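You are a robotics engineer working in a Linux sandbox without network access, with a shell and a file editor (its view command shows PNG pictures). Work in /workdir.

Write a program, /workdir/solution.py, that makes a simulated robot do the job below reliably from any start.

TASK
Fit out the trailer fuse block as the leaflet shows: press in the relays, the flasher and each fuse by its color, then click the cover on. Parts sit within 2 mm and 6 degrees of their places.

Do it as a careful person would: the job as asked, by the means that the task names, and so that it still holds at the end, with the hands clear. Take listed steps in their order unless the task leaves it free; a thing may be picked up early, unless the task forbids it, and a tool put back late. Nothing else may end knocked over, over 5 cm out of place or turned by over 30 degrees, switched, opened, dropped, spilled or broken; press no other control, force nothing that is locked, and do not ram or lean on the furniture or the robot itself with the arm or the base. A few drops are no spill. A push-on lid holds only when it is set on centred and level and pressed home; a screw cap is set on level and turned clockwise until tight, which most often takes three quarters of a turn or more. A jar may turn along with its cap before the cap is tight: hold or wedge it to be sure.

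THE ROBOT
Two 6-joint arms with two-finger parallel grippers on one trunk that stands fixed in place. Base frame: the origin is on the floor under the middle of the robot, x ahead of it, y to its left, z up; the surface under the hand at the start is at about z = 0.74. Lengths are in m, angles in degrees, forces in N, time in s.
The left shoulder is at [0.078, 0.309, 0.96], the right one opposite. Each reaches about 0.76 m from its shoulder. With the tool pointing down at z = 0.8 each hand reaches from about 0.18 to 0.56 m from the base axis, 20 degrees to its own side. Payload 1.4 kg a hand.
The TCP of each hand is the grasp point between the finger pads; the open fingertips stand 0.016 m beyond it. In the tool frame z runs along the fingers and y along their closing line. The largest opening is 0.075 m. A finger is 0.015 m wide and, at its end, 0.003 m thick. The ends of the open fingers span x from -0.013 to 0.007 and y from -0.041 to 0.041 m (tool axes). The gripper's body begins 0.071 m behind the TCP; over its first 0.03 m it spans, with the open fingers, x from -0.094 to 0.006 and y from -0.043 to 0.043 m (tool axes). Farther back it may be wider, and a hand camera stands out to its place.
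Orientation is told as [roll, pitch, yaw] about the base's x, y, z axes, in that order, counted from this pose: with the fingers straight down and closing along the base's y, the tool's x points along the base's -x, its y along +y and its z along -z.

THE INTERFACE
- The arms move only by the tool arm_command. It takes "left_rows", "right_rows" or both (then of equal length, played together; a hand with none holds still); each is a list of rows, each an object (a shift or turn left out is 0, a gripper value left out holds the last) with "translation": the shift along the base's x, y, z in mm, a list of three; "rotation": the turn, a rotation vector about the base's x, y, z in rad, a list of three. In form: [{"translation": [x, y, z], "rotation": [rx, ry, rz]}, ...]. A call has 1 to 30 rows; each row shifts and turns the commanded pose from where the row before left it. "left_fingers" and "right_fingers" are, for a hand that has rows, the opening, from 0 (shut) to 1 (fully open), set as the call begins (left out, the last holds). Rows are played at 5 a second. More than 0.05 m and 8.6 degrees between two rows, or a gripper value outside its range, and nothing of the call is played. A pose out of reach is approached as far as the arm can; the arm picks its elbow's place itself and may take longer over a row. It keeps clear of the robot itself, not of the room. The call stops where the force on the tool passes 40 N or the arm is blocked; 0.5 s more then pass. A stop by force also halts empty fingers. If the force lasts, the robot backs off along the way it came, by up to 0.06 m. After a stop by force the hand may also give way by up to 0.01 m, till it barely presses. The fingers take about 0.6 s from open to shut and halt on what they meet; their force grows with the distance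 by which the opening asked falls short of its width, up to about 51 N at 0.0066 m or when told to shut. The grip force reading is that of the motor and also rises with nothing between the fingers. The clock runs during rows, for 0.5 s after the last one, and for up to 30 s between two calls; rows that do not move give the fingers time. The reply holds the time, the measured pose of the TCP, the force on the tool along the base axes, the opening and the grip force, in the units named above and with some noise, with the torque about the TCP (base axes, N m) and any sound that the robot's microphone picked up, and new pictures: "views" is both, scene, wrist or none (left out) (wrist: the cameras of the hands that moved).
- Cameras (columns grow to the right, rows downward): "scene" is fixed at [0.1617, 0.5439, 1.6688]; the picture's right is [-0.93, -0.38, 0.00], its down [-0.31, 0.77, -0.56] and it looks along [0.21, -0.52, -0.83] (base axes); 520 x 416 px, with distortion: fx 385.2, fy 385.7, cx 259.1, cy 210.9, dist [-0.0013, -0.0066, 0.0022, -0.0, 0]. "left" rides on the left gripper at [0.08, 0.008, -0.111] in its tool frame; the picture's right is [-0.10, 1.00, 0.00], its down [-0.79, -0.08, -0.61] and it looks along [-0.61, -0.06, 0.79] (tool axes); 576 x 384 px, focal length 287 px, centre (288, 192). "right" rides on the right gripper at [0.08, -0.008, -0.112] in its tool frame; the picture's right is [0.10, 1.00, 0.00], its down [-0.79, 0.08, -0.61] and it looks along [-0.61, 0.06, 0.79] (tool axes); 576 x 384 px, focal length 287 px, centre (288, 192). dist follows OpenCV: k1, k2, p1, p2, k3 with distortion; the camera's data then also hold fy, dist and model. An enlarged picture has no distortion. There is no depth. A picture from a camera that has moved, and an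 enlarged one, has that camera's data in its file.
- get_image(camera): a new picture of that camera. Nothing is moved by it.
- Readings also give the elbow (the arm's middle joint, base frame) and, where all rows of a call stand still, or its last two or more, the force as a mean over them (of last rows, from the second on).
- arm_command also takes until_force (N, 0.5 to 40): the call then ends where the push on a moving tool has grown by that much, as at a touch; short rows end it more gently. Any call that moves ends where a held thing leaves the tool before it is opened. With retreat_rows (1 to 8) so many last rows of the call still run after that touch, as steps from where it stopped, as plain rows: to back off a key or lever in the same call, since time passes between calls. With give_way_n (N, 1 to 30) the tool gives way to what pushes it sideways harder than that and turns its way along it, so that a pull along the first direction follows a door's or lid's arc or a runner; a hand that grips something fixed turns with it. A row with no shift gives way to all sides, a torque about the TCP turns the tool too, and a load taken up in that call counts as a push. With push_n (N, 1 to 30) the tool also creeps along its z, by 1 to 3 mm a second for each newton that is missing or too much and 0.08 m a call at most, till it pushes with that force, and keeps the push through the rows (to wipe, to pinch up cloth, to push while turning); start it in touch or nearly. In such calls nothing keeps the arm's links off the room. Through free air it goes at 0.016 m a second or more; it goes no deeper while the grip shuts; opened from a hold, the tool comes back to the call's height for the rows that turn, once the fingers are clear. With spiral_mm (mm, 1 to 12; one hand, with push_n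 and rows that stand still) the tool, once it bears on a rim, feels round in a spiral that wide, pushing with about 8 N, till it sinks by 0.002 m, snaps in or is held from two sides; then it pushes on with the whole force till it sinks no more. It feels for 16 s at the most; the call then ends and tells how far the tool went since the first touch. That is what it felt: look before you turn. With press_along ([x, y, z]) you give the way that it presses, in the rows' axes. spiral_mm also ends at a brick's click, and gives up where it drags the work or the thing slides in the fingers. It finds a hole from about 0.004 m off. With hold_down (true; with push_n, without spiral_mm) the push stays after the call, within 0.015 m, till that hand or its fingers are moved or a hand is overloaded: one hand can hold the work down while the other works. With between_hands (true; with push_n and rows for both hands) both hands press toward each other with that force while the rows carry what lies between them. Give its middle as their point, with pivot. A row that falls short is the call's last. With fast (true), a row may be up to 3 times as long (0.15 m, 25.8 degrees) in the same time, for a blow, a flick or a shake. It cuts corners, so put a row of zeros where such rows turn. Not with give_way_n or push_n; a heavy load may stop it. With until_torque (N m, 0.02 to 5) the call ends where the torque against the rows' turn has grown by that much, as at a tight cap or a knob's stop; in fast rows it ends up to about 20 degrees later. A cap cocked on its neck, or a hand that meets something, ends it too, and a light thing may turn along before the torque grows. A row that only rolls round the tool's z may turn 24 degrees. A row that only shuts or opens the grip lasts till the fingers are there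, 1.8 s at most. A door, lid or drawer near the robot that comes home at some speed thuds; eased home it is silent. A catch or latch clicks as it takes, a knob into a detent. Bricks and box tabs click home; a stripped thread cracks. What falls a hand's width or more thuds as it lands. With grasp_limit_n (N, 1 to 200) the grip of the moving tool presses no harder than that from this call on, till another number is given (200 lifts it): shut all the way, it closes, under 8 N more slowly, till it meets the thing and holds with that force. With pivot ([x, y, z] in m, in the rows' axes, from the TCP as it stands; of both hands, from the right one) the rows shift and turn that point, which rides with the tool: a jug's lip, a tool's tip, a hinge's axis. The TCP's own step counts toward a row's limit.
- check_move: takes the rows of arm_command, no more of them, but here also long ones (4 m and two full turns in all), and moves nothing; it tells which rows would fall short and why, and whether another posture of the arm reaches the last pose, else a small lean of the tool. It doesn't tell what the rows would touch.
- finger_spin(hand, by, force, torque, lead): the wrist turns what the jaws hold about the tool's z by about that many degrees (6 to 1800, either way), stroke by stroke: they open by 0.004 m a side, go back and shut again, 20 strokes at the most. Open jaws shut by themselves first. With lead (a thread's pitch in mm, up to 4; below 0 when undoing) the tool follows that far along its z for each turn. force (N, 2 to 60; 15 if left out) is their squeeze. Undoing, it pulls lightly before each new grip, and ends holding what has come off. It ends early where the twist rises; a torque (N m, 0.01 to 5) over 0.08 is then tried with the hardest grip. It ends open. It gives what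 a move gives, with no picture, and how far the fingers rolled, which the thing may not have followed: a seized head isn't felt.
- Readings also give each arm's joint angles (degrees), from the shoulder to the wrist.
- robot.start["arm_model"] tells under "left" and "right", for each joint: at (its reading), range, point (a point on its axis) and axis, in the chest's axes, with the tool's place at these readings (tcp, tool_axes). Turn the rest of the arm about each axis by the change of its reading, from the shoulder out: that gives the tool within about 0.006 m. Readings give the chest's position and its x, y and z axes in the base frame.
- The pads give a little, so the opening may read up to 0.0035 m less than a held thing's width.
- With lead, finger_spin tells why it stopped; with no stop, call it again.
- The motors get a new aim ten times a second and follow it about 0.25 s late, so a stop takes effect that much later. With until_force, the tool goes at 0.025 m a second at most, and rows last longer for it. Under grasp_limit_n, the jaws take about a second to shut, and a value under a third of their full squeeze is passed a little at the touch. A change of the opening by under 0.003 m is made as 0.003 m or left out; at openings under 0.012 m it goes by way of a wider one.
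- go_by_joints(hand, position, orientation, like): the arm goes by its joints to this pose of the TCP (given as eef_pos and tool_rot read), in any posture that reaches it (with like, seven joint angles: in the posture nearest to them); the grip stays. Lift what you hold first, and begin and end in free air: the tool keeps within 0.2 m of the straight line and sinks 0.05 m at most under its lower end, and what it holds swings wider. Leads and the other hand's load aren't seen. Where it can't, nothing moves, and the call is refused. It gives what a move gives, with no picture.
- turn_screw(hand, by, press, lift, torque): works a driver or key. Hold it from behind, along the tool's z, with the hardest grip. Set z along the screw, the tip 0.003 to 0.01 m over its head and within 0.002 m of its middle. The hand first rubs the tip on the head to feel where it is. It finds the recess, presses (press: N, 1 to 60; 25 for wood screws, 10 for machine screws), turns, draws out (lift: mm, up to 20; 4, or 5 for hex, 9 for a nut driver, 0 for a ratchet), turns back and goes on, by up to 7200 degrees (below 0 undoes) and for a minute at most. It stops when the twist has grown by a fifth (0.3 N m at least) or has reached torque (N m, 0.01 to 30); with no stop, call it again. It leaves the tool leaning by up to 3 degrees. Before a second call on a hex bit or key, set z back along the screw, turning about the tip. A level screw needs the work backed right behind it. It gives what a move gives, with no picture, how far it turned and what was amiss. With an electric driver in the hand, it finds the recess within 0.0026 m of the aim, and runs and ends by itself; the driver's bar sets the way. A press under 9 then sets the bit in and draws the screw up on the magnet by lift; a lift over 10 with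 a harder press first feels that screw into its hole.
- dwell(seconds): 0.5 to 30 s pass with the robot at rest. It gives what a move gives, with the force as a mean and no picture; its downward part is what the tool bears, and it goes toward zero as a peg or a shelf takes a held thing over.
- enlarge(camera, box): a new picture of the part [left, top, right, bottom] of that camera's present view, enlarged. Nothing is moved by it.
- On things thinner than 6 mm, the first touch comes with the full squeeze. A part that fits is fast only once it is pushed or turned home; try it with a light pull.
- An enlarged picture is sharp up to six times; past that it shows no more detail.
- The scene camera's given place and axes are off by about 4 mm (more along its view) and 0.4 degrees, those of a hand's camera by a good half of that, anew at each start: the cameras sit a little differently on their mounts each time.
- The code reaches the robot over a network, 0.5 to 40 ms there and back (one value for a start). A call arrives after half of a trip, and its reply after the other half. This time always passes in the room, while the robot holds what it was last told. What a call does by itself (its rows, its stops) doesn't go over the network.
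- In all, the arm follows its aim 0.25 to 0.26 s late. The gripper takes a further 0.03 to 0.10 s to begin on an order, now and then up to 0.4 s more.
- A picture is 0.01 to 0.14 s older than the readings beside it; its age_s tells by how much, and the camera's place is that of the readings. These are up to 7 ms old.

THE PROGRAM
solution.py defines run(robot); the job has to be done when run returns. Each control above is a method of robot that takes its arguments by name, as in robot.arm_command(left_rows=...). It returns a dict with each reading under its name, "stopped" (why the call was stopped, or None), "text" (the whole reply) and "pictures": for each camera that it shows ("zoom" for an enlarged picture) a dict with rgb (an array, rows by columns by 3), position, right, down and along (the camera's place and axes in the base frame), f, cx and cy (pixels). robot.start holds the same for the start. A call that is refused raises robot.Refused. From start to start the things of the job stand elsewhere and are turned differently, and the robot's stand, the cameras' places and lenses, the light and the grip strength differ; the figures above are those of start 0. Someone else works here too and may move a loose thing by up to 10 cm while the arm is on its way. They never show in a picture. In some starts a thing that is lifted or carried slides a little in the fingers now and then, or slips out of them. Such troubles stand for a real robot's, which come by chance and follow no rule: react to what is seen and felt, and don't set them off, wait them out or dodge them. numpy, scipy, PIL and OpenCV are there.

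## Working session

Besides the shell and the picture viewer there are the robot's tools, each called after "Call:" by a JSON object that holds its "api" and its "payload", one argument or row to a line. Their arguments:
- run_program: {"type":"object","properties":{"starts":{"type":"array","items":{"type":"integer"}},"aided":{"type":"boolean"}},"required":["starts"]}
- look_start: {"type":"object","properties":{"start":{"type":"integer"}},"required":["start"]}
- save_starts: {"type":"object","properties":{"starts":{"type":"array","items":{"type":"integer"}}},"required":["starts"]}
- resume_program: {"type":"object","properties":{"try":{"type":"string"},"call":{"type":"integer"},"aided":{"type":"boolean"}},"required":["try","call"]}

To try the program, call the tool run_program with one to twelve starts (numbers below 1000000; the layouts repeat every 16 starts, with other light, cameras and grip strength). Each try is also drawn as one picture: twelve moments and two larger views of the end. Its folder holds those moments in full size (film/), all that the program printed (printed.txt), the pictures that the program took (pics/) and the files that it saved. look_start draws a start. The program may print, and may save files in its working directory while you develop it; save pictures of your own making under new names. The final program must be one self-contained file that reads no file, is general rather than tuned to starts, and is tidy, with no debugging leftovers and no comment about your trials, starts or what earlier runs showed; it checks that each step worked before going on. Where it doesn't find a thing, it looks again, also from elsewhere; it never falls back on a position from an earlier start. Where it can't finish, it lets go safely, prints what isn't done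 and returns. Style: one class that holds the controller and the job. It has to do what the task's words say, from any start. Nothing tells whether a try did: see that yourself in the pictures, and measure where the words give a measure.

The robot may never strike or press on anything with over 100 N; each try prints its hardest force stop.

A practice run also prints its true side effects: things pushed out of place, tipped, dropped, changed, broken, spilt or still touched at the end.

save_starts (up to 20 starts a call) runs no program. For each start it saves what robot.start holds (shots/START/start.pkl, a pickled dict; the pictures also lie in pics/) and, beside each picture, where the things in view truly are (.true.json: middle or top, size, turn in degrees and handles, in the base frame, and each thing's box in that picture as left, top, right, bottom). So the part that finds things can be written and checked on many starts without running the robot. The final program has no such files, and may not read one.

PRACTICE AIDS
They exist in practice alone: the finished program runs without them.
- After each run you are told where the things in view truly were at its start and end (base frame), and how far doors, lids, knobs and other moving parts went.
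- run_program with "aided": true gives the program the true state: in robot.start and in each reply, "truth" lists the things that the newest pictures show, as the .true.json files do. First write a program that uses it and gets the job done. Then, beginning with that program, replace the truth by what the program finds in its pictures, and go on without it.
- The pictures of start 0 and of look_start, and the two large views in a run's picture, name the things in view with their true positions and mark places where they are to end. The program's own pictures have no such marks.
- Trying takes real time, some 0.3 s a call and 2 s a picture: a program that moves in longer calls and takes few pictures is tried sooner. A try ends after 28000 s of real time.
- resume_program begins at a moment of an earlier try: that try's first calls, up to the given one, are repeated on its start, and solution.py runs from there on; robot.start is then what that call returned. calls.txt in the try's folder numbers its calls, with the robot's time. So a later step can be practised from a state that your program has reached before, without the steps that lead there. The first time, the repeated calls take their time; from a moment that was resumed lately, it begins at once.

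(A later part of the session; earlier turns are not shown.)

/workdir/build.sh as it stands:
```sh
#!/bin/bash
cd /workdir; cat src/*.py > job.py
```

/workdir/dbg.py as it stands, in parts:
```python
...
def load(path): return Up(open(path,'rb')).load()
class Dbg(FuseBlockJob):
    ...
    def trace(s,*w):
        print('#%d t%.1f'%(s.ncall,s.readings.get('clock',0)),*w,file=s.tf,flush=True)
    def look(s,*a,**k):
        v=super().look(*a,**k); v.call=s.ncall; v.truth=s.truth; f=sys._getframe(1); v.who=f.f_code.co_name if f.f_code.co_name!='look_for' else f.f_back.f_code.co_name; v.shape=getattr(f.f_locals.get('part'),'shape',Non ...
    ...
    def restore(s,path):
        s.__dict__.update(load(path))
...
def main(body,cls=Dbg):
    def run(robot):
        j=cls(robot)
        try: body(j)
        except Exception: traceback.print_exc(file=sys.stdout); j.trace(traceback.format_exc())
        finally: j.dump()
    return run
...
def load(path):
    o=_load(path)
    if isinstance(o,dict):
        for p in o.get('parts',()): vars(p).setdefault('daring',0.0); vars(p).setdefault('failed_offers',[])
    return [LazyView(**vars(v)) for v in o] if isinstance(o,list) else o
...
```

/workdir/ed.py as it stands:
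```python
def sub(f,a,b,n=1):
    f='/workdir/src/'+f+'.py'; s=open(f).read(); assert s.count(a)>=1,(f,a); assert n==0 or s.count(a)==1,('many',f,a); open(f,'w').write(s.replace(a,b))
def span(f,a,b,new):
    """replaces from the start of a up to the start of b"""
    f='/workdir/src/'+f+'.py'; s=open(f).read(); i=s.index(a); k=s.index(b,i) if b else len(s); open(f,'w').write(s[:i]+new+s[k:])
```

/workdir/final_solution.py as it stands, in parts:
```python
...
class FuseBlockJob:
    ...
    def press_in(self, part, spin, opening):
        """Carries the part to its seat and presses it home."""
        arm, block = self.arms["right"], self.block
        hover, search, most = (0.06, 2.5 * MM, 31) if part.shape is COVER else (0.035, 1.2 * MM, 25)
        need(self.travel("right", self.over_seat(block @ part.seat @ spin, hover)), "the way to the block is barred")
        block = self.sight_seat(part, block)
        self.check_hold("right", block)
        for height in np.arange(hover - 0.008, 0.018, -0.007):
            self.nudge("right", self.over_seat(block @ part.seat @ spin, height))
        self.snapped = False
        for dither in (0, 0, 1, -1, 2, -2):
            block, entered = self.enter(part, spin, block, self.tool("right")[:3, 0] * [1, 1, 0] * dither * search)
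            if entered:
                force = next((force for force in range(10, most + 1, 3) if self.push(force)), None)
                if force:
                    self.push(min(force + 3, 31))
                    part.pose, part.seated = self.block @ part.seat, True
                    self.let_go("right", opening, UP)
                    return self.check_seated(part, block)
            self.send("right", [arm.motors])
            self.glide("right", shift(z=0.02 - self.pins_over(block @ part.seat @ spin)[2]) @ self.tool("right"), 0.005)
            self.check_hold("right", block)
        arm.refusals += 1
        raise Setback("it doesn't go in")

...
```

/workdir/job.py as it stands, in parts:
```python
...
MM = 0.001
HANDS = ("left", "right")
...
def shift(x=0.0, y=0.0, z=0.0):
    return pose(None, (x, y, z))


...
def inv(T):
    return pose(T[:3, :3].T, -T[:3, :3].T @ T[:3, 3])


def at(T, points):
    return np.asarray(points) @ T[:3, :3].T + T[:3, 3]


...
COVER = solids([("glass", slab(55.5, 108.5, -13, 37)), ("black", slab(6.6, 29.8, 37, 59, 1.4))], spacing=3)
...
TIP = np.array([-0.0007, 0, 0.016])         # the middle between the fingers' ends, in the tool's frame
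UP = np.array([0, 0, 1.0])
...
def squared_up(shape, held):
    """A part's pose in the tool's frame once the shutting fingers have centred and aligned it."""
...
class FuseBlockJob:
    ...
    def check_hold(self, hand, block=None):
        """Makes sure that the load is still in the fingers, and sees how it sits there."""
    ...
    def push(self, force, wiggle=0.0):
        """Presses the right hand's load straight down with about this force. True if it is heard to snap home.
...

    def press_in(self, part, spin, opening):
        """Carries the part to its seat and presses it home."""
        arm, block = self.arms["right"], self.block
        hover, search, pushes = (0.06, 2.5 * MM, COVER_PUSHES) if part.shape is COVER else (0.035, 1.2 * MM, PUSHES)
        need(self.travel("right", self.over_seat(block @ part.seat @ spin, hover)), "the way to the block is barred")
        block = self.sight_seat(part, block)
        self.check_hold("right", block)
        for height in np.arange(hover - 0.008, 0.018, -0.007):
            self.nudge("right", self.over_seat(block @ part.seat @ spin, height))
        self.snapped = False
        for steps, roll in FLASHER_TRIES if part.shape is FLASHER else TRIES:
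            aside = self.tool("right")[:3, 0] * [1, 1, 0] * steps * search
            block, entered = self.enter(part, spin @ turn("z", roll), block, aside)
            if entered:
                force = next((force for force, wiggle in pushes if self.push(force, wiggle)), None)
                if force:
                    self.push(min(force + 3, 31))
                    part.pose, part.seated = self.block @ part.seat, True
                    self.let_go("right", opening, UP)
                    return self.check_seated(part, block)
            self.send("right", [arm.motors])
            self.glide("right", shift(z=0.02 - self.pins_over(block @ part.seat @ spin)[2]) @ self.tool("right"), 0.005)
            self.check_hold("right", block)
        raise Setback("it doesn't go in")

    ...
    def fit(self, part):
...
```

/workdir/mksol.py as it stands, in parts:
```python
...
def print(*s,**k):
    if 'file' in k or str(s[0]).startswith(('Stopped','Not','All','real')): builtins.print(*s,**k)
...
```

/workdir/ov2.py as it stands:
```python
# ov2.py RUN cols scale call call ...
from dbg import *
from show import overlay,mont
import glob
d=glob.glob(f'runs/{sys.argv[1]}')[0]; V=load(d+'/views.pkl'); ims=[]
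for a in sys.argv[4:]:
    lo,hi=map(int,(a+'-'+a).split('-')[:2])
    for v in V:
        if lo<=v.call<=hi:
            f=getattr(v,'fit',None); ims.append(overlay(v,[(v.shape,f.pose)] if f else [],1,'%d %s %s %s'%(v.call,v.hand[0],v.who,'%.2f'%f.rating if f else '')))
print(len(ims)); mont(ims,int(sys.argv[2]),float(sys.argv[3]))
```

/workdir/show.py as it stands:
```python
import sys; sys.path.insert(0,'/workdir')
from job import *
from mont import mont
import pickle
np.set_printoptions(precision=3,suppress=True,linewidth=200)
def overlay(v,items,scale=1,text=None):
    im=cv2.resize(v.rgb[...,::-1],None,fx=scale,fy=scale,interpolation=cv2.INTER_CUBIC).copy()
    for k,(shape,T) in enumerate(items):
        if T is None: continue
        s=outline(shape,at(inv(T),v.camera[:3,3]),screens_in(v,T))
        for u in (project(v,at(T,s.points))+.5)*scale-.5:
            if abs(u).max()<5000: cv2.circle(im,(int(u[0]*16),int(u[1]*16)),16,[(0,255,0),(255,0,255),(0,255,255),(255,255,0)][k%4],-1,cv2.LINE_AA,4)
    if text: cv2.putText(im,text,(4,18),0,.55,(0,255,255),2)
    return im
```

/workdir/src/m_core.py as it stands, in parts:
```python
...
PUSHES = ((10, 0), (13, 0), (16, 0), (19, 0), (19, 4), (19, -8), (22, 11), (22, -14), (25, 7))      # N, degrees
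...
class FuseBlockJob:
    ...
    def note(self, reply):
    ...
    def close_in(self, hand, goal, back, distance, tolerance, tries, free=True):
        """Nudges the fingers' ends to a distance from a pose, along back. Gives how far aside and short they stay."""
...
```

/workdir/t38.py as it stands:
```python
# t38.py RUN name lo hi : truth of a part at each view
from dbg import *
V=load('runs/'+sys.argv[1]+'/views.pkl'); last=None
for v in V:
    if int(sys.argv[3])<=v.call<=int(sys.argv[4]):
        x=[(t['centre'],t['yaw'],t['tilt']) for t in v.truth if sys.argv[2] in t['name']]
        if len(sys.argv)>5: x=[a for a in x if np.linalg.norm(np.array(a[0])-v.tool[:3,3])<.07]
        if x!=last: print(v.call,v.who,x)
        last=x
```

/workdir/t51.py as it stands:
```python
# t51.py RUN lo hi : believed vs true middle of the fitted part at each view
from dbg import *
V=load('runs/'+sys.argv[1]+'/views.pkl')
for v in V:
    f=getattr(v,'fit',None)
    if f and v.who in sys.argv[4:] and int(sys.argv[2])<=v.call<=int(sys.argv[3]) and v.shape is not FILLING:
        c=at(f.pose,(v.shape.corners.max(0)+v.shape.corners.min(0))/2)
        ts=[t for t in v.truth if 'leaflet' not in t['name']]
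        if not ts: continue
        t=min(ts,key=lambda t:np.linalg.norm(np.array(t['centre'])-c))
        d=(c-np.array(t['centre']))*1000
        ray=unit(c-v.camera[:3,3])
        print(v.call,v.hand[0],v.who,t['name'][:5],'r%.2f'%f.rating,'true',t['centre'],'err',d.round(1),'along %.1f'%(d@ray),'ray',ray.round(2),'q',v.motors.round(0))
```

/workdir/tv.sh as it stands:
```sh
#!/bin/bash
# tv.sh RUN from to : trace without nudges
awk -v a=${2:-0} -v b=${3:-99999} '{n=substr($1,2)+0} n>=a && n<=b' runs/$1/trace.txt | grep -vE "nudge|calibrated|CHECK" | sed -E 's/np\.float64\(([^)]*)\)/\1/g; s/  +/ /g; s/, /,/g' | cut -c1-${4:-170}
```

```bash
cd /workdir && cat > solution.py <<'EOF'
import sys; sys.path.insert(0,'/workdir')
from dbg import *
def body(j):
    j.restore('/workdir/runs/031_start108/state_yellow.pkl')
    for p in j.parts:
        if not p.seated: j.fit(p)
run=main(body)
EOF
```

```text
(no output)
```

Call:
{"api": "resume_program", "payload": {
  "try": "031_start108",
  "call": 557,
  "aided": true
}}

```text
start 108: the program ran to its end; ended at 1460 s after 748 calls; force stops 3, the hardest at 40 N; side effects: none; picture: runs/032_start108/film.png
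truly, at the start (base frame, m): maxi fuse middle [0.265, 0.091, 0.763], turned -90.0 degrees; maxi fuse middle [0.199, 0.248, 0.744], turned 85.0 degrees; maxi fuse middle [0.213, -0.059, 0.744], turned -142.0 degrees; maxi fuse middle [0.191, 0.175, 0.744], turned 125.0 degrees; maxi fuse middle [0.268, 0.32, 0.744], turned 34.0 degrees; maxi fuse middle [0.196, 0.059, 0.744], turned -35.0 degrees; cube relay middle [0.326, 0.291, 0.754], turned -120.0 degrees; cube relay middle [0.345, 0.187, 0.758], turned 138.0 degrees; flasher can middle [0.309, -0.008, 0.755], turned 86.0 degrees; fuse cover middle [0.437, -0.429, 0.776], turned -96.0 degrees; fuse leaflet middle [0.659, 0.11, 0.873], turned -93.0 degrees
truly, at the end (base frame, m): maxi fuse middle [0.377, -0.045, 0.781], turned -90.0 degrees; maxi fuse middle [0.377, -0.079, 0.781], turned 90.0 degrees; maxi fuse middle [0.377, -0.113, 0.781], turned 90.0 degrees; maxi fuse middle [0.377, -0.147, 0.781], turned 90.0 degrees; maxi fuse middle [0.377, -0.181, 0.781], turned 90.0 degrees; maxi fuse middle [0.377, -0.215, 0.781], turned -90.0 degrees; cube relay middle [0.425, -0.195, 0.784], turned -90.0 degrees; cube relay middle [0.425, -0.065, 0.784], turned -89.0 degrees; flasher can middle [0.425, -0.13, 0.786], turned 89.0 degrees; fuse cover middle [0.4, -0.13, 0.8], turned -90.0 degrees; motor leaflet middle [0.616, -0.35, 0.873], turned 90.0 degrees; fuse leaflet middle [0.659, 0.11, 0.873], turned -93.0 degrees
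real 1097 s
```

```bash
cd /workdir && cat sm.py | head -40; python3 sm.py 032; grep -n "stopped\|SETBACK\|plan \|staging\|meeting\|shut\|heard" runs/032_start108/trace.txt | cut -c1-220
```

```text
import sys,re,glob
for d in sorted(sum((glob.glob('runs/'+a+'*') for a in sys.argv[1:]),[])):
    out=[]; line=''; last=None; t0=0
    for l in open(d+'/trace.txt'):
        l=re.sub(r'np\.float64\(([^)]*)\)',r'\1',l); w=l.split()
        if not l.startswith('#') or len(w)<3: 
            if l.strip(): line+=' '+l.strip()[:80]
            continue
        k=w[2]; s=None; nums=lambda x:[float(v) for v in re.findall(r'-?\d+\.?\d*',x)]
        if k=='CHECKPOINT': t=float(w[1][1:]); out.append(f'{w[3][:4]} {w[0]} {t-t0:.0f}s:'+line); line=''; t0=t; continue
        if k=='plan': i=[i for i,x in enumerate(w) if x in('left','right') and re.match(r'[\d.]+|inf',w[i-1])][0]; s='P'+w[i-1].split('.')[0]+w[i][0]
        elif k=='identify': s='i' if 'None' in l or nums(l.split('(')[1])[0]<.33 else 'I'
        elif k=='meeting': s='M'+w[3].split('.')[0]
        elif k=='staging': s='S'+w[3].split('.')[0]
        elif k=='shut': s='g'+w[3][0]+'%.0f'%max(map(abs,nums(l.split('off')[1])[:3]))
        elif k=='entered?': v=nums(l.split('?')[1]); s='E' if v[2]<-2 else 'e(%.0f,%.0f,%.0f)'%tuple(v)
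        elif 'heard' in l and k!='SETBACK': s='*'+l.split('heard:')[1].strip("'] \n")
        elif k=='SETBACK': s=f'[{w[0]} '+' '.join(w[4+(w[4] in('fuse','relay')):])[:22]+']'
        elif k=='stopped': s=f'<{w[0]} stop '+' '.join(w[4:])[:30]+'>'
        elif k=='still': s='~'
        elif k=='travel' and 'False' in l: s='X'
        if s and not (k=='SETBACK' and last==s.split(' ',1)[1]): line+=' '+s
        if s: last=s.split(' ',1)[1] if k=='SETBACK' else None
    print(d[5:]); [print('  ',o[:400]) for o in out+([line] if line else [])]
032_start108
    P6l gl3 M1 gr2 e(1,0,-2) E E E E E [#182 it doesn't go in] E E E <#251 stop stopped in row 2 (right hand):> E <#276 stop stopped in row 2 (right hand):> e(-3,2,0) e(4,0,-0) [#316 it doesn't go in] Sinf P3r P12l <#343 stop None ["left hand out of reach,> [#346 the grasp missed] P13r gr0 S4 <#366 stop stopped in row 1 (right hand):> P4l I [#382 it isn't where it was ] P12l gl0 Minf S4 P4l gl1 M1 gr
1:#0 t643.1 plan purple fuse 6.2 left 73 [  90. -110.   -1.    7.    0.] 0.0341
26:#16 t663.8 shut left 0.0281 off [2.6, 0.4, 1.0, -0.2, 0.5, -0.1]
30:#19 t665.8 meeting 1.4 (array([ 0., 20.,  0.,  8.,  0.]), [435.0, 120.0, 840.0, -39.0, 50.9, 67.6])
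53:#36 t686.7 shut right 0.008 off [-1.6, -0.1, -1.1, -0.2, -0.2, -0.0]
247:#182 t806.7 SETBACK purple fuse it doesn't go in
344:#251 t859.8 stopped right stopped in row 2 (right hand): the force on the tool passed its limit at 40 N (the readings are from after the stop); the commanded pose is now the measured one []
377:#276 t880.5 stopped right stopped in row 2 (right hand): the force on the tool passed its limit at 40 N (the readings are from after the stop); the commanded pose is now the measured one []
432:#316 t909.5 SETBACK purple fuse it doesn't go in
435:#317 t909.5 staging inf False
451:#330 t927.0 plan purple fuse 3.1 right 4 [0. 0. 0. 8. 0.] 0.0229
455:#332 t933.3 plan purple fuse 12.8 left 260 [180.   0.   0.  -8.  99.] 0.04815
468:#343 t959.1 stopped left None ["left hand out of reach, approached as far as the arm can: row 1 (row 1: the arm would meet the robot's body; short by 0.005 m and 2.0 degrees)"]
470:#346 t961.9 SETBACK purple fuse the grasp missed
471:#346 t961.9 plan purple fuse 13.1 right 275 [180. 180.   0.   8.  99.] 0.04815
486:#358 t987.5 shut right 0.0331 off [-0.2, -0.5, -0.4, 0.0, -0.0, -0.3]
491:#361 t989.5 staging 4.4857463346187645 [256.2, -87.3, 744.3, 52.4, 90.7, 90.7]
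496:#366 t999.7 stopped right stopped in row 1 (right hand): the held thing left the tool; the commanded pose is now the measured one []
505:#374 t1006.4 plan purple fuse 4.4 left 82 [ 90. -80.  -2.   7.   0.] 0.0431
512:#382 t1030.2 SETBACK purple fuse it isn't where it was seen
513:#382 t1030.2 plan purple fuse 12.2 left 88 [ 90. -62.   0.   7.   0.] 0.0381
527:#392 t1049.4 shut left 0.0277 off [-0.1, -0.0, -0.3, 0.1, 0.3, 0.1]
531:#395 t1051.5 meeting inf False
532:#395 t1051.5 staging 4.852814138297992 [334.9, 286.8, 744.3, 87.8, -23.5, -23.5]
550:#410 t1079.5 plan purple fuse 4.5 left 79 [ 90. -90.  -3.   7.   0.] 0.0431
564:#420 t1092.6 shut left 0.0281 off [0.4, 1.3, 0.4, -0.1, -0.1, -0.2]
568:#423 t1094.7 meeting 1.9 (array([180.,  20.,   0.,   8.,   0.]), [345.0, 55.0, 840.0, -33.8, 35.2, 24.6])
593:#441 t1119.0 shut right 0.008 off [1.0, 1.3, 0.8, -0.0, 0.3, 0.1]
628:#467 t1143.7 ['heard: snap']
636:#475 t1149.9 plan blue fuse 3.9 left 76 [  90. -100.   -2.    7.    0.] 0.0431
652:#486 t1163.3 shut left 0.0281 off [-0.3, -0.5, -0.1, -0.1, -0.2, -0.0]
656:#489 t1165.4 meeting 1.5 (array([ 0., 20.,  0.,  8.,  0.]), [480.0, 120.0, 840.0, -43.1, 26.0, 52.7])
679:#506 t1184.1 shut right 0.008 off [-0.6, -0.9, -0.2, 0.3, 0.1, -0.1]
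714:#532 t1207.0 ['heard: snap']
715:#532 t1207.0 stopped right stopped in row 2 (right hand): the force on the tool passed its limit at 40 N (the readings are from after the stop); the commanded pose is now the measured one []
723:#541 t1214.2 plan orange fuse inf right 0 [  0. -55.   0.   8.   0.] 0.0179
724:#541 t1214.2 SETBACK orange fuse no grasp reaches it
741:#572 t1262.0 plan orange fuse inf right 0 [  0. -55.   0.   8.   0.] 0.0179
742:#572 t1262.0 SETBACK orange fuse no grasp reaches it
757:#598 t1298.5 plan orange fuse 12.3 left 207 [270.  75.  -2.   7.  -8.] 0.0431
759:#599 t1307.3 stopped left None ["left hand out of reach, approached as far as the arm can: row 9 (row 9: the arm would meet the robot's body; short by 0.002 m and 3.0 degrees)"]
760:#599 t1307.3 SETBACK orange fuse the way to it is barred
761:#599 t1307.3 plan orange fuse 13.3 left 207 [270.  75.  -2.   7.  -8.] 0.0431
773:#609 t1319.5 shut left 0.0281 off [-1.1, 0.8, 0.1, -0.1, -0.2, 0.3]
777:#612 t1321.5 meeting inf False
778:#612 t1321.5 staging 3.944690555001145 [329.5, 266.6, 744.3, 0.0, 127.3, 127.3]
796:#627 t1346.7 plan orange fuse 3.7 left 79 [ 90. -90.  -3.   7.   0.] 0.0431
810:#638 t1364.0 shut left 0.0281 off [0.1, -1.1, 0.6, 0.1, 0.1, -0.0]
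814:#641 t1366.0 meeting 1.6 (array([ 0., 20.,  0.,  8.,  0.]), [480.0, 120.0, 840.0, -43.1, 26.0, 52.7])
831:#656 t1388.1 shut right 0.008 off [-0.7, 1.0, -0.2, 0.0, -0.3, -0.0]
888:#696 t1418.4 ['heard: snap']
896:#704 t1424.5 plan cover 0.6 right 17 [180  10   0  43   0] 0.074
912:#715 t1434.0 shut right 0.0597 off [0.2, 0.3, 0.7, -0.1, -0.0, -0.0]
949:#740 t1454.0 ['heard: snap']
```

```bash
cd /workdir && ./tv.sh 032_start108 36 135 170 | grep -v "nudge\|marks"
```

```text
#36 t686.7 shut right 0.008 off [-1.6,-0.1,-1.1,-0.2,-0.2,-0.0]
#41 t690.4 hold right (0.58,[-2.6,0.5,14.3,0.3,0.4,0.2]) (0.71,[-1.5,0.3,11.4,-0.1,-3.7,0.3])
#41 t690.4 seating [ 2. inf] [0.0139 0. ]
#41 t690.4 travel right [ 0.366 -0.213 0.841] ways 3 rows 13 spare 0.003 0.022 True
#41 t690.4 travel left [0.24 0.46 0.96] ways 1 rows 12 spare 0.010 0.018 True
#44 t698.3 seat [-0.3,-0.7,-1.0,-0.3,0.3,-0.0]
#45 t698.3 hold right (0.52,[-0.6,-0.0,15.9,0.0,0.4,0.1]) (0.52,[0.4,-0.1,14.7,0.1,2.6,0.1])
#48 t700.8 pins 0.014 [-1. -0.8 13.8]
#49 t700.8 seat [-0.0,0.1,0.1,-0.0,0.1,-0.1]
#50 t701.6 pins 0.009 [-1.1 0.8 8.2]
#51 t702.3 pins 0.005 [-0.5 0.8 4.4]
#52 t702.3 seat [-0.0,-0.0,0.0,0.0,0.0,0.0]
#53 t703.1 pins 0.002 [0.6 0.6 2.2]
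#54 t703.8 pins -0.001 [-0.1 -0.1 -1.5]
#55 t704.6 pins -0.004 [ 0.5 0.2 -2.1]
#56 t705.5 push 4 0.0 [1.3 0. 9.2] 0.008 False
#57 t706.4 push 7 0.0 [ 0. 0.1 12.1] 0.008 False
#58 t706.4 seat [-0.6,-0.3,-1.1,-0.0,0.2,-0.0]
#59 t706.4 hold right (0.6,[-0.5,-0.1,15.7,0.0,0.1,0.1]) (0.64,[0.6,-0.2,14.3,0.1,2.4,0.2])
#59 t706.4 entered? [ 0.6 0. -1.6]
#62 t708.7 hold right (0.62,[-0.8,-0.0,16.7,0.1,1.3,0.1]) (0.64,[-0.1,-0.1,16.0,0.2,3.2,0.0])
#63 t709.6 pins 0.014 [-4.2 1.3 13.8]
#64 t709.6 seat [0.8,0.2,1.3,-0.1,-0.3,0.1]
#65 t710.4 pins 0.009 [ 2.2 1.6 10.7]
#66 t711.2 pins 0.005 [0.5 0.1 5.5]
#67 t711.2 seat [-0.5,0.5,-0.1,0.2,0.1,-0.1]
#68 t712.0 pins 0.002 [0.3 0.5 2.4]
#69 t712.7 pins -0.001 [ 1.1 -1. -1.1]
#70 t713.4 pins -0.004 [ 1. 0.1 -3.1]
#71 t714.4 push 4 0.0 [0.1 0. 5.4] 0.008 False
#72 t715.3 push 7 0.0 [ 1.4 -0.7 5. ] 0.008 False
#73 t715.3 seat [-0.6,-0.5,-0.7,-0.1,0.2,0.1]
#74 t715.3 hold right (0.57,[-0.6,-0.1,16.5,0.2,0.7,-0.0]) (0.58,[-0.3,-0.1,16.2,0.3,1.9,-0.1])
#74 t715.3 entered? [ 2.2 0.1 -6.5]
#75 t716.5 push 10 0 [ 1.4 -0.1 10.3] 0.008 False
#76 t717.4 push 13 0 [ 0. 0.5 14.8] 0.008 False
#77 t718.3 push 16 0 [ 0.5 -0.1 18. ] 0.008 False
#78 t719.3 push 19 0 [ 0. 0.3 23. ] 0.008 False
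#79 t720.2 push 19 4 [-0.4 0.2 18.2] 0.008 False
#80 t721.3 push 19 -8 [ 0.5 0.4 16.4] 0.008 False
#81 t722.6 push 22 11 [ 2.3 1. 13.2] 0.008 False
#82 t724.0 push 22 -14 [ 1.7 1. 17. ] 0.008 False
#83 t725.3 push 25 7 [ 4. 1.5 15.5] 0.008 False
#86 t728.2 hold right (0.61,[-0.8,-0.1,16.6,0.2,1.0,-0.0]) (0.61,[-0.5,-0.1,16.3,0.2,2.0,-0.0])
#87 t729.2 pins 0.014 [ 1.8 1.2 15.6]
#88 t729.2 seat [1.4,0.5,1.4,0.0,-0.3,-0.1]
#89 t730.0 pins 0.009 [ 0. -1.5 9.4]
#90 t730.7 pins 0.005 [-0.3 -0.2 3.7]
#91 t730.7 seat [-0.7,-0.1,-0.5,-0.1,0.0,0.1]
#92 t731.5 pins 0.002 [0.8 0.7 1.9]
#93 t732.3 pins -0.001 [ 0.1 -1.1 -0.8]
#94 t733.0 pins -0.004 [ 1.7 0.1 -3. ]
#95 t733.9 push 4 0.0 [0.8 0.8 4.8] 0.008 False
#96 t734.9 push 7 0.0 [1.2 0.1 6.3] 0.008 False
#97 t734.9 seat [-0.8,-0.1,-0.8,0.0,0.3,0.0]
#98 t734.9 hold right (0.58,[-0.6,-0.1,16.3,0.2,0.4,-0.1]) (0.59,[-0.4,-0.1,16.1,0.3,1.0,-0.1])
#98 t734.9 entered? [ 1.5 0. -6.6]
#99 t736.1 push 10 0 [ 0.6 -0.1 11.2] 0.008 False
#100 t737.0 push 13 0 [-0.1 -0.7 15.3] 0.008 False
#101 t738.0 push 16 0 [ 1.1 0.5 19.6] 0.008 False
#102 t738.9 push 19 0 [ 2.1 -1.4 22.8] 0.008 False
#103 t739.8 push 19 4 [ 0.8 -0.1 17.5] 0.008 False
#104 t741.0 push 19 -8 [ 0.4 -0.3 16.2] 0.008 False
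#105 t742.3 push 22 11 [ 2.1 1.3 11.4] 0.008 False
#106 t743.6 push 22 -14 [ 2.5 1.6 15.8] 0.008 False
#107 t745.0 push 25 7 [ 4.4 1.1 16.4] 0.008 False
#110 t747.8 hold right (0.6,[-1.0,-0.0,16.8,0.1,1.2,-0.0]) (0.61,[-1.2,0.0,17.3,0.1,1.3,-0.0])
#111 t748.8 pins 0.014 [ 3.9 0.6 16. ]
#112 t748.8 seat [1.1,-0.2,0.9,0.0,-0.2,-0.1]
#113 t749.6 pins 0.009 [-4.7 -2.3 7.8]
#114 t750.3 pins 0.005 [ 1. -0.8 4. ]
#115 t750.3 seat [-0.0,0.2,-0.2,-0.0,-0.0,-0.0]
#116 t751.1 pins 0.002 [0.5 0.3 2.4]
#117 t751.9 pins -0.001 [-0.6 0.6 -0.4]
#118 t752.6 pins -0.004 [ 0.2 -0.7 -3.3]
#119 t753.5 push 4 0.0 [-0.9 -0.3 5.3] 0.008 False
#120 t754.5 push 7 0.0 [0.9 0.9 7.1] 0.008 False
#121 t754.5 seat [-0.9,-0.4,-0.9,0.1,0.2,0.0]
#122 t754.5 hold right (0.56,[-0.7,-0.1,16.4,0.2,0.7,-0.0]) (0.58,[-0.4,-0.1,16.1,0.3,1.8,-0.1])
#122 t754.5 entered? [ 2. 0.1 -7.1]
#123 t755.7 push 10 0 [ 0.9 -0.2 10.4] 0.008 False
#124 t756.7 push 13 0 [ 0.9 -1. 13.3] 0.008 False
#125 t757.6 push 16 0 [ 0.1 -0.6 17.9] 0.008 False
#126 t758.5 push 19 0 [ 0.6 -0.3 22.1] 0.008 False
#127 t759.5 push 19 4 [-0.8 0.2 16.2] 0.008 False
#128 t760.6 push 19 -8 [ 1.1 0.7 14.8] 0.008 False
#129 t761.9 push 22 11 [ 2.8 1.6 11.7] 0.008 False
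#130 t763.3 push 22 -14 [ 2.8 1.3 15.8] 0.008 False
#131 t764.6 push 25 7 [ 3.4 1.6 16.4] 0.008 False
#134 t767.5 hold right (0.63,[-0.8,-0.1,16.4,0.1,0.7,-0.0]) (0.62,[-0.6,-0.1,16.2,0.2,1.4,-0.0])
#135 t768.5 pins 0.014 [-1.4 1.7 11.6]
```

```bash
cd /workdir && python3 t38.py 032_start108 maxi 30 330 near | cut -c1-250 | head -50; python3 ov2.py 032_start108 3 0.72 40-80
```

```text
30 sight [([0.439, 0.111, 0.838], 78.0, 46)]
41 check_hold [([0.44, 0.111, 0.838], 78.0, 46)]
44 sight_seat [([0.373, -0.211, 0.831], 90.0, 4)]
49 sight_seat [([0.373, -0.216, 0.809], 90.0, 5)]
52 sight_seat [([0.374, -0.215, 0.8], 90.0, 5)]
58 sight_seat [([0.375, -0.215, 0.793], 90.0, 5)]
62 check_hold [([0.374, -0.216, 0.813], 90.0, 5)]
64 sight_seat [([0.371, -0.214, 0.807], 90.0, 4)]
67 sight_seat [([0.376, -0.215, 0.8], 91.0, 4)]
73 sight_seat [([0.377, -0.215, 0.787], 90.0, 3)]
86 check_hold [([0.375, -0.216, 0.813], 90.0, 1)]
88 sight_seat [([0.375, -0.214, 0.808], 91.0, 2)]
91 sight_seat [([0.375, -0.215, 0.798], 91.0, 2)]
97 sight_seat [([0.377, -0.215, 0.787], 90.0, 1)]
110 check_hold [([0.375, -0.216, 0.812], 90.0, 3)]
112 sight_seat [([0.378, -0.215, 0.809], 91.0, 3)]
115 sight_seat [([0.378, -0.216, 0.799], 91.0, 3)]
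121 sight_seat [([0.377, -0.215, 0.787], 91.0, 2)]
134 check_hold [([0.375, -0.216, 0.813], 90.0, 1)]
136 sight_seat [([0.372, -0.214, 0.804], 90.0, 2)]
139 sight_seat [([0.374, -0.215, 0.798], 91.0, 2)]
145 sight_seat [([0.377, -0.215, 0.79], 90.0, 0)]
158 check_hold [([0.374, -0.216, 0.813], 90.0, 1)]
160 sight_seat [([0.377, -0.214, 0.809], 91.0, 3)]
163 sight_seat [([0.377, -0.214, 0.798], 91.0, 3)]
169 sight_seat [([0.378, -0.215, 0.787], 90.0, 3)]
182 check_hold [([0.373, -0.216, 0.812], 90.0, 1)]
183 check_hold [([0.372, -0.216, 0.812], 90.0, 1)]
185 sight_seat [([0.374, -0.215, 0.829], 90.0, 1)]
190 sight_seat [([0.378, -0.214, 0.809], 90.0, 1)]
193 sight_seat [([0.377, -0.215, 0.799], 90.0, 1)]
199 sight_seat [([0.377, -0.215, 0.787], 90.0, 1)]
212 check_hold [([0.373, -0.216, 0.811], 90.0, 1)]
214 sight_seat [([0.374, -0.215, 0.806], 90.0, 2)]
217 sight_seat [([0.378, -0.216, 0.799], 90.0, 2)]
223 sight_seat [([0.377, -0.215, 0.787], 90.0, 1)]
236 check_hold [([0.375, -0.215, 0.811], 90.0, 1)]
238 sight_seat [([0.377, -0.214, 0.808], 90.0, 1)]
241 sight_seat [([0.375, -0.215, 0.799], 90.0, 1)]
247 sight_seat [([0.377, -0.215, 0.787], 90.0, 1)]
261 check_hold [([0.374, -0.217, 0.81], 90.0, 3)]
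263 sight_seat [([0.374, -0.216, 0.805], 90.0, 2)]
266 sight_seat [([0.377, -0.217, 0.798], 90.0, 2)]
272 sight_seat [([0.377, -0.215, 0.787], 90.0, 2)]
286 check_hold [([0.373, -0.216, 0.811], 90.0, 2)]
288 sight_seat [([0.37, -0.213, 0.807], 91.0, 1)]
291 sight_seat [([0.374, -0.215, 0.798], 91.0, 1)]
297 sight_seat [([0.374, -0.213, 0.793], 91.0, 2)]
301 check_hold [([0.373, -0.214, 0.812], 91.0, 2)]
303 sight_seat [([0.378, -0.216, 0.807], 90.0, 1)]
12
```

View /workdir/v/a.png

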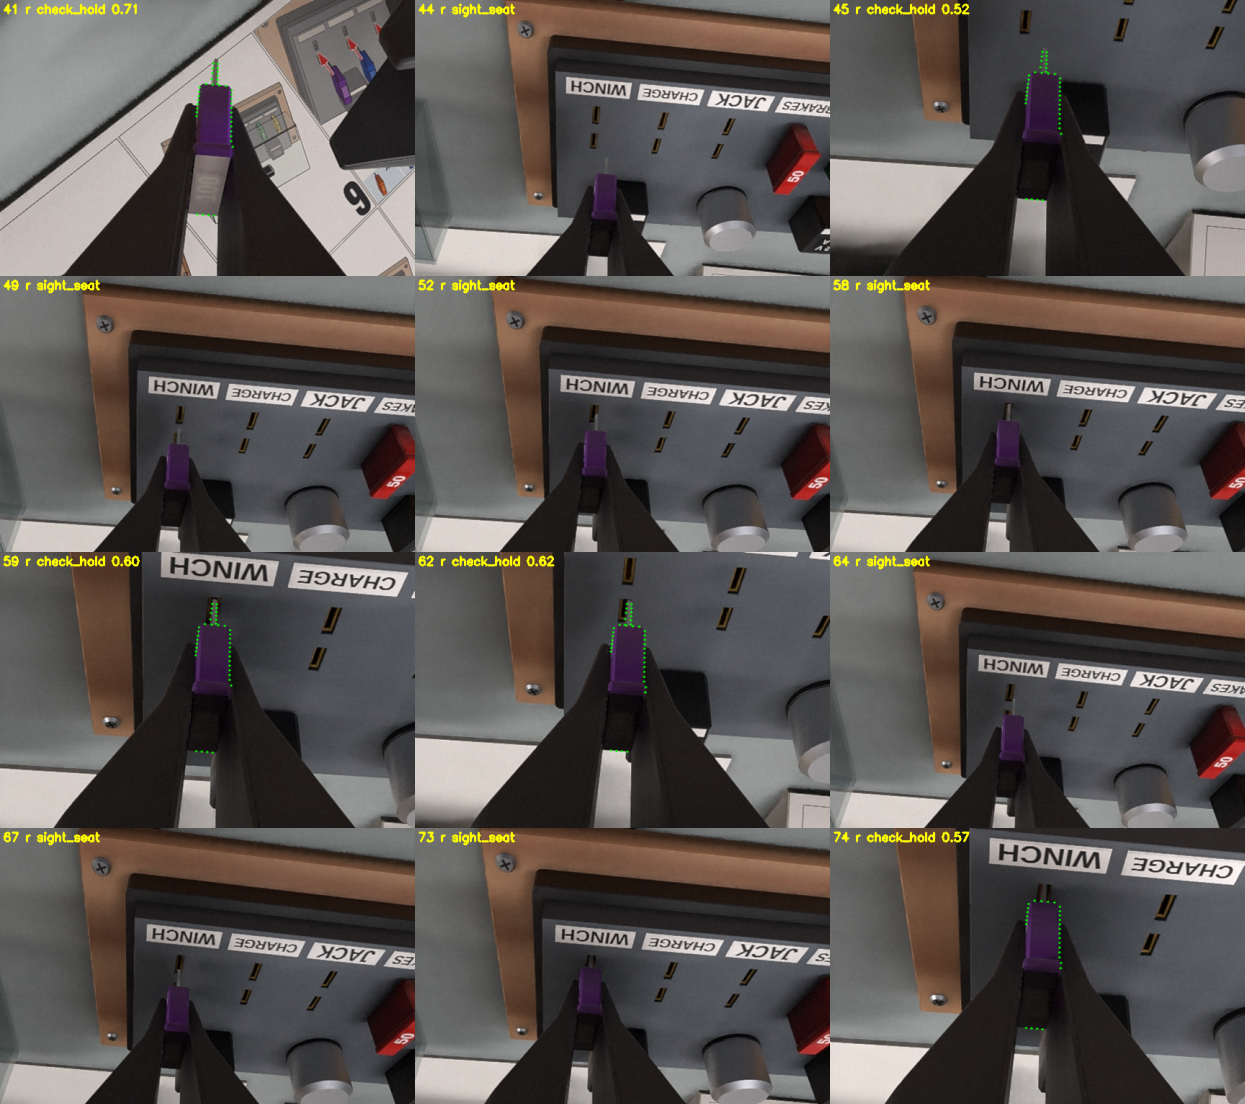

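```bash
cd /workdir && grep -n "FINGERTIPS" src/*.py | head; cat > t52.py <<'EOF'
# finger height over the part's underside at each check_hold of the right hand
from dbg import *
import glob
for d in sorted(sum((glob.glob('runs/'+a+'*') for a in sys.argv[1:]),[])):
    V=load(d+'/views.pkl'); out=[]
    for v in V:
        f=getattr(v,'fit',None)
        if f and v.who=='check_hold' and v.hand=='right' and v.shape is not COVER:
            p=at(inv(f.pose)@v.tool,TIP+np.outer([-5.8,5.8],[MM,0,0]))
            out.append('%d:%.0f'%(v.call,p[:,2].min()/MM))
    print(d,*out)
EOF
python3 t52.py 032 031 029
```

```text
src/b_block.py:106:FINGERTIPS = np.array([[5.1, -39.25, 16.0], [5.1, 39.25, 16.0]]) * MM
src/b_block.py:114:    for tip in FINGERTIPS:
src/b_block.py:130:    off = found - pixels(views[0], at(inv(mount), FINGERTIPS))
src/m_core.py:308:                    tips = at(inv(arms[hand][2]), FINGERTIPS)
runs/029_start85 144:7 149:8 163:6 166:7 178:7 226:8 231:8 245:8 313:8 317:8 331:8 380:6 384:7 398:7 443:7 508:6 512:5 526:6 775:9 779:9 793:9 853:6 857:6 871:6 917:7 921:7 935:7
runs/029_start89 113:5 116:5 130:5 133:5 157:5 160:5 172:5 203:6 206:6 226:7 256:1 259:1 312:10 316:10 330:10 333:10 345:10 370:4 373:4 387:4 439:6 453:7 456:8 468:8 546:5 550:5 564:5 567:3 579:4 606:1 608:2 654:6 658:6 672:6 727:6 731:6 751:6
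runs/029_start90 132:8 136:8 150:8 204:7 208:7 222:7 248:2 250:2 302:10 306:10 320:10 364:9 368:9 382:8 385:7 397:8 444:7 448:7 462:9 465:7 477:8 480:8 492:8 540:9 544:8 558:8 561:8 573:8 598:1 600:1 645:8 649:8 663:8 666:7 678:7 755:7 759:7 773:7 821:8 825:7 839:7
runs/029_start92 181:8 185:8 199:8 247:9 252:9 266:9 316:8 320:8 334:8 409:6
runs/031_start101 144:7 149:7 163:7 213:5 218:5 238:5 286:8 290:8 304:8 307:8 325:8 530:8 548:7 625:4 639:3 703:6 707:6 721:6 769:6
runs/031_start108 135:7 139:7 153:7 156:7 168:5 216:8 221:8 235:8 289:8 293:7 307:7 335:4 338:5 387:9 391:9 405:9 480:7 523:6 526:5 546:5
runs/031_start124 161:8 165:8 179:8 224:8 229:8 243:8 293:8 297:8 311:8 341:5 344:5 392:8 396:7 410:7 482:6 500:5 526:6 529:6 543:5 761:6 765:6 779:6 825:9 829:9 843:8 932:6 936:6 950:6
runs/031_start94 135:8 139:8 159:8 204:7 208:7 222:7 272:8 276:7 290:7 337:9 341:9 355:8 358:8 370:7 446:6 450:6 464:6 490:5 493:5 507:4 532:6 536:6 550:6 597:6 601:5 615:5 658:7 662:7 676:7
runs/032_start108 41:0 45:0 59:-0 62:-1 74:-1 86:-1 98:-1 110:-1 122:-1 134:-1 146:-1 158:-1 170:-1 182:-1 183:-1 186:-1 200:-2 212:-1 224:-1 236:-2 248:-2 261:-1 273:-2 286:-1 298:-2 301:-2 313:-2 316:-2 317:-2 319:-2 361:5 363:5 446:7 450:7 464:7 511:6 515:5 529:5 661:9
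```

```bash
cd /workdir && python3 - <<'EOF'
from ed import *
sub('q_act','''    def press_in(self, part, spin, opening):''','''    def grip_higher(self, opening):
        """If the fingers would meet the block before the load is home, leaves it in its slots and grips it higher up."""
        arm = self.arms["right"]
        over = at(inv(arm.held), TIP + np.outer([-5.8, 5.8], [MM, 0, 0]))[:, 2].min()
        self.trace("over", round(over, 4))
        if over > 0.003:
            return
        tool = self.tool("right")
        self.send("right", [arm.motors])
        self.send("right", [arm.motors] * 2, opening)
        self.close_in("right", shift(z=0.007 - over) @ tool, UP, 0, 0.0017, 3, free=False)
        arm.held = arm.taken = squared_up(arm.load.shape, inv(self.tool("right")) @ tool @ arm.held)
        self.send("right", [arm.motors] * 3, 0)
        self.check_hold("right")

    def press_in(self, part, spin, opening):''')
sub('q_act','''            if entered:
                force =''','''            if entered:
                self.grip_higher(opening)
                force =''')
EOF
./build.sh; cat > solution.py <<'EOF'
import sys; sys.path.insert(0,'/workdir')
from dbg import *
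def body(j):
    j.restore('/workdir/runs/031_start108/state_yellow.pkl')
    p=j.parts[6]; arm=j.arms['right']
    V=load('/workdir/runs/032_start108/views.pkl'); v=[v for v in V if v.call==74][0]
    for h in HANDS: j.arms[h].aim=None; j.arms[h].motors=None
    j.note(j.robot.start); arm.trend=v.trend
    arm.load=p; arm.held=arm.taken=inv(v.tool)@v.fit.pose; arm.width=0.0089
    def tr(tag):
        j.look('right'); j.trace(tag,[(t['centre'],t['yaw'],t['tilt']) for t in j.truth if 'maxi' in t['name'] and abs(t['centre'][1]+.215)<.02])
    tr('start')
    send=j.send
    def s2(*a,**k):
        r=send(*a,**k); tr('sent'); return r
    j.send=s2
    j.grip_higher(0.0139)
    for f,w in PUSHES:
        if j.push(f,w): break
run=main(body)
EOF
sed -n 628,634p runs/032_start108/calls.txt; head -3 runs/032_start108/calls.txt; wc -l runs/032_start108/calls.txt
```

```text
628 714.4 s arm_command
629 715.3 s arm_command
630 715.3 s enlarge
631 715.4 s enlarge
632 716.5 s arm_command
633 717.4 s arm_command
634 718.3 s arm_command
1 0.7 s go_by_joints
2 2.3 s arm_command
3 3.0 s go_by_joints
1305 runs/032_start108/calls.txt
```

Call:
{"api": "resume_program", "payload": {
  "try": "032_start108",
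  "call": 631,
  "aided": true
}}

```text
start 108: the program crashed; ended at 721 s after 13 calls; force stops 0; side effects: fuse winch is still touched; picture: runs/033_start108/film.png
truly, at the start (base frame, m): maxi fuse middle [0.265, 0.091, 0.763], turned -90.0 degrees; maxi fuse middle [0.199, 0.248, 0.744], turned 85.0 degrees; maxi fuse middle [0.213, -0.059, 0.744], turned -142.0 degrees; maxi fuse middle [0.191, 0.175, 0.744], turned 125.0 degrees; maxi fuse middle [0.268, 0.32, 0.744], turned 34.0 degrees; maxi fuse middle [0.196, 0.059, 0.744], turned -35.0 degrees; cube relay middle [0.326, 0.291, 0.754], turned -120.0 degrees; cube relay middle [0.345, 0.187, 0.758], turned 138.0 degrees; flasher can middle [0.309, -0.008, 0.755], turned 86.0 degrees; fuse cover middle [0.437, -0.429, 0.776], turned -96.0 degrees; fuse leaflet middle [0.659, 0.11, 0.873], turned -93.0 degrees
truly, at the end (base frame, m): maxi fuse middle [0.377, -0.045, 0.781], turned -90.0 degrees; maxi fuse middle [0.377, -0.079, 0.781], turned 90.0 degrees; maxi fuse middle [0.377, -0.113, 0.781], turned 90.0 degrees; maxi fuse middle [0.191, 0.175, 0.744], turned 125.0 degrees; maxi fuse middle [0.268, 0.32, 0.744], turned 34.0 degrees; maxi fuse middle [0.377, -0.215, 0.785], turned 90.0 degrees; cube relay middle [0.425, -0.195, 0.784], turned -90.0 degrees; cube relay middle [0.425, -0.065, 0.784], turned -89.0 degrees; flasher can middle [0.425, -0.13, 0.786], turned 89.0 degrees; fuse cover middle [0.437, -0.429, 0.776], turned -96.0 degrees; motor leaflet middle [0.616, -0.35, 0.873], turned 90.0 degrees; fuse leaflet middle [0.659, 0.11, 0.873], turned -93.0 degrees
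Traceback (most recent call last):
  File "/workdir/dbg.py", line 54, in run
    finally: j.dump()
             ~~~~~~^^
  File "/workdir/dbg.py", line 46, in dump
    dump(s.views,'views.pkl'); dump(s.state(),'state_end.pkl')
                               ~~~~^^^^^^^^^^^^^^^^^^^^^^^^^^^
  File "/workdir/dbg.py", line 12, in dump
    with open(path,'wb') as f: Pk(f).dump(o)
                               ~~~~~~~~~~^^^
AttributeError: Can't get local object 'body.<locals>.s2'
```

```bash
cd /workdir && cat runs/033*/trace.txt | cut -c1-200
```

```text
#1 t715.4 start [([0.377, -0.215, 0.787], 90.0, 3)]
#1 t715.4 over -0.0011
#4 t716.9 sent [([0.377, -0.215, 0.787], 90.0, 3)]
#6 t717.9 sent [([0.377, -0.215, 0.787], 90.0, 3)]
#8 t718.6 sent [([0.377, -0.215, 0.787], 90.0, 3)]
#8 t718.6   nudge right [ 0.13 -1.14 -0.52  1.87  0.03  0.04] left [ 0.03 -0.05  0.11  0.15  0.03  0.04] lag [ 0.3  -1.63 -1.19  1.28  0.01  0.02]
#8 t718.6 approach right 0 [1.3 0.2 0.2]
#10 t719.8 sent [([0.377, -0.215, 0.787], 90.0, 3)]
#11 t719.8 hold right (np.float64(0.59), [-0.6, 0.1, 15.9, 0.4, 0.4, 0.0]) (np.float64(0.62), [-0.1, 0.0, 15.1, 0.5, 2.2, -0.0])
#13 t720.9 sent [([0.377, -0.215, 0.785], 90.0, 2)]
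#13 t720.9 push 10 0 [ 0.6  0.6 11.6] 0.008 True
```

```bash
cd /workdir && python3 - <<'EOF'
from ed import *
sub('q_act','''    def grip_higher(self, opening):
        """If the fingers would meet the block before the load is home, leaves it in its slots and grips it higher up."""''','''    def grip_higher(self, opening, least):
        """Leaves the load in its slots and grips it higher up, if the fingers end too near to its underside."""''')
sub('q_act','''        if over > 0.003:
            return
''','''        if over > least:
            return
''')
sub('q_act','shift(z=0.007 - over) @ tool','shift(z=least + 0.004 - over) @ tool')
sub('q_act','''        self.snapped = False
        for steps''','''        self.snapped, least = False, 0.003
        for steps''')
sub('q_act','''                self.grip_higher(opening)
                force = next((force for force, wiggle in pushes if self.push(force, wiggle)), None)
''','''                self.grip_higher(opening, least)
                force, least = next((force for force, wiggle in pushes if self.push(force, wiggle)), None), 0.006
''')
EOF
./build.sh; cat final.py; python3 final.py; wc -l final_solution.py; awk 'length>125' final_solution.py | wc -l; sed -n 1,60p final_solution.py; grep -n "trace\|names\|\.fit = " final_solution.py; rm -rf runs/03[0-3]*/pics
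```

```text
"""job.py -> final_solution.py without tracing"""
import ast,re,subprocess
subprocess.run('./build.sh',shell=True)
src=open('job.py').read(); lines=src.split('\n'); tree=ast.parse(src); drop=set()
for n in ast.walk(tree):
    if isinstance(n,ast.Expr) and isinstance(n.value,ast.Call) and getattr(n.value.func,'attr','')=='trace':
        drop|=set(range(n.lineno,n.end_lineno+1))
    if isinstance(n,ast.FunctionDef) and n.name=='trace': drop|=set(range(n.lineno-1,n.end_lineno+1))
out='\n'.join(l for k,l in enumerate(lines,1) if k not in drop and '# trace' not in l)
out=out.replace(', names=names.round()','')
out=re.sub(r'\n{4,}','\n\n\n',out)
out=re.sub(r'\n+(\n# -{20,})',r'\n\n\1',out)
out=re.sub(r'\n+(\n    # -{20,})',r'\n\1',out)
out=out.rstrip()+'\n\n\ndef run(robot):\n    FuseBlockJob(robot).run()\n'
assert 'trace' not in out and 'mm(' not in out, [l for l in out.split('\n') if 'trace' in l or 'mm(' in l]
compile(out,'x','exec'); open('final_solution.py','w').write(out); print(len(out.split('\n')),'lines')
2076 lines
2075 final_solution.py
9
"""Fits out the trailer fuse block: relays, flasher, six fuses and the cover."""
import contextlib
import itertools
from types import SimpleNamespace

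import cv2
import numpy as np
from scipy.ndimage import gaussian_filter1d
from scipy.optimize import least_squares
from scipy.spatial import ConvexHull
from scipy.spatial.distance import cdist
from scipy.spatial.transform import Rotation

MM = 0.001
HANDS = ("left", "right")
SIDE = {"left": -1, "right": 1}
TABLE_Z = 0.74


# ---------------------------------------------------------------- poses

def rot(vector):
    return cv2.Rodrigues(np.asarray(vector, float))[0]


def rotvec(matrix):
    return Rotation.from_matrix(matrix).as_rotvec()


def pose(rotation=None, position=(0, 0, 0)):
    out = np.eye(4)
    out[:3, 3] = position
    if rotation is not None:
        out[:3, :3] = rotation
    return out


def shift(x=0.0, y=0.0, z=0.0):
    return pose(None, (x, y, z))


def turn(axis, degrees):
    return pose(rot(np.eye(3)["xyz".index(axis)] * np.radians(degrees)))


def twist(x):
    return pose(rot(x[3:6]), x[:3])


def untwist(T):
    return np.r_[T[:3, 3], rotvec(T[:3, :3])]


def inv(T):
    return pose(T[:3, :3].T, -T[:3, :3].T @ T[:3, 3])


def at(T, points):
    return np.asarray(points) @ T[:3, :3].T + T[:3, 3]
```

```bash
cd /workdir && cp final_solution.py solution.py
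```

```text
(no output)
```

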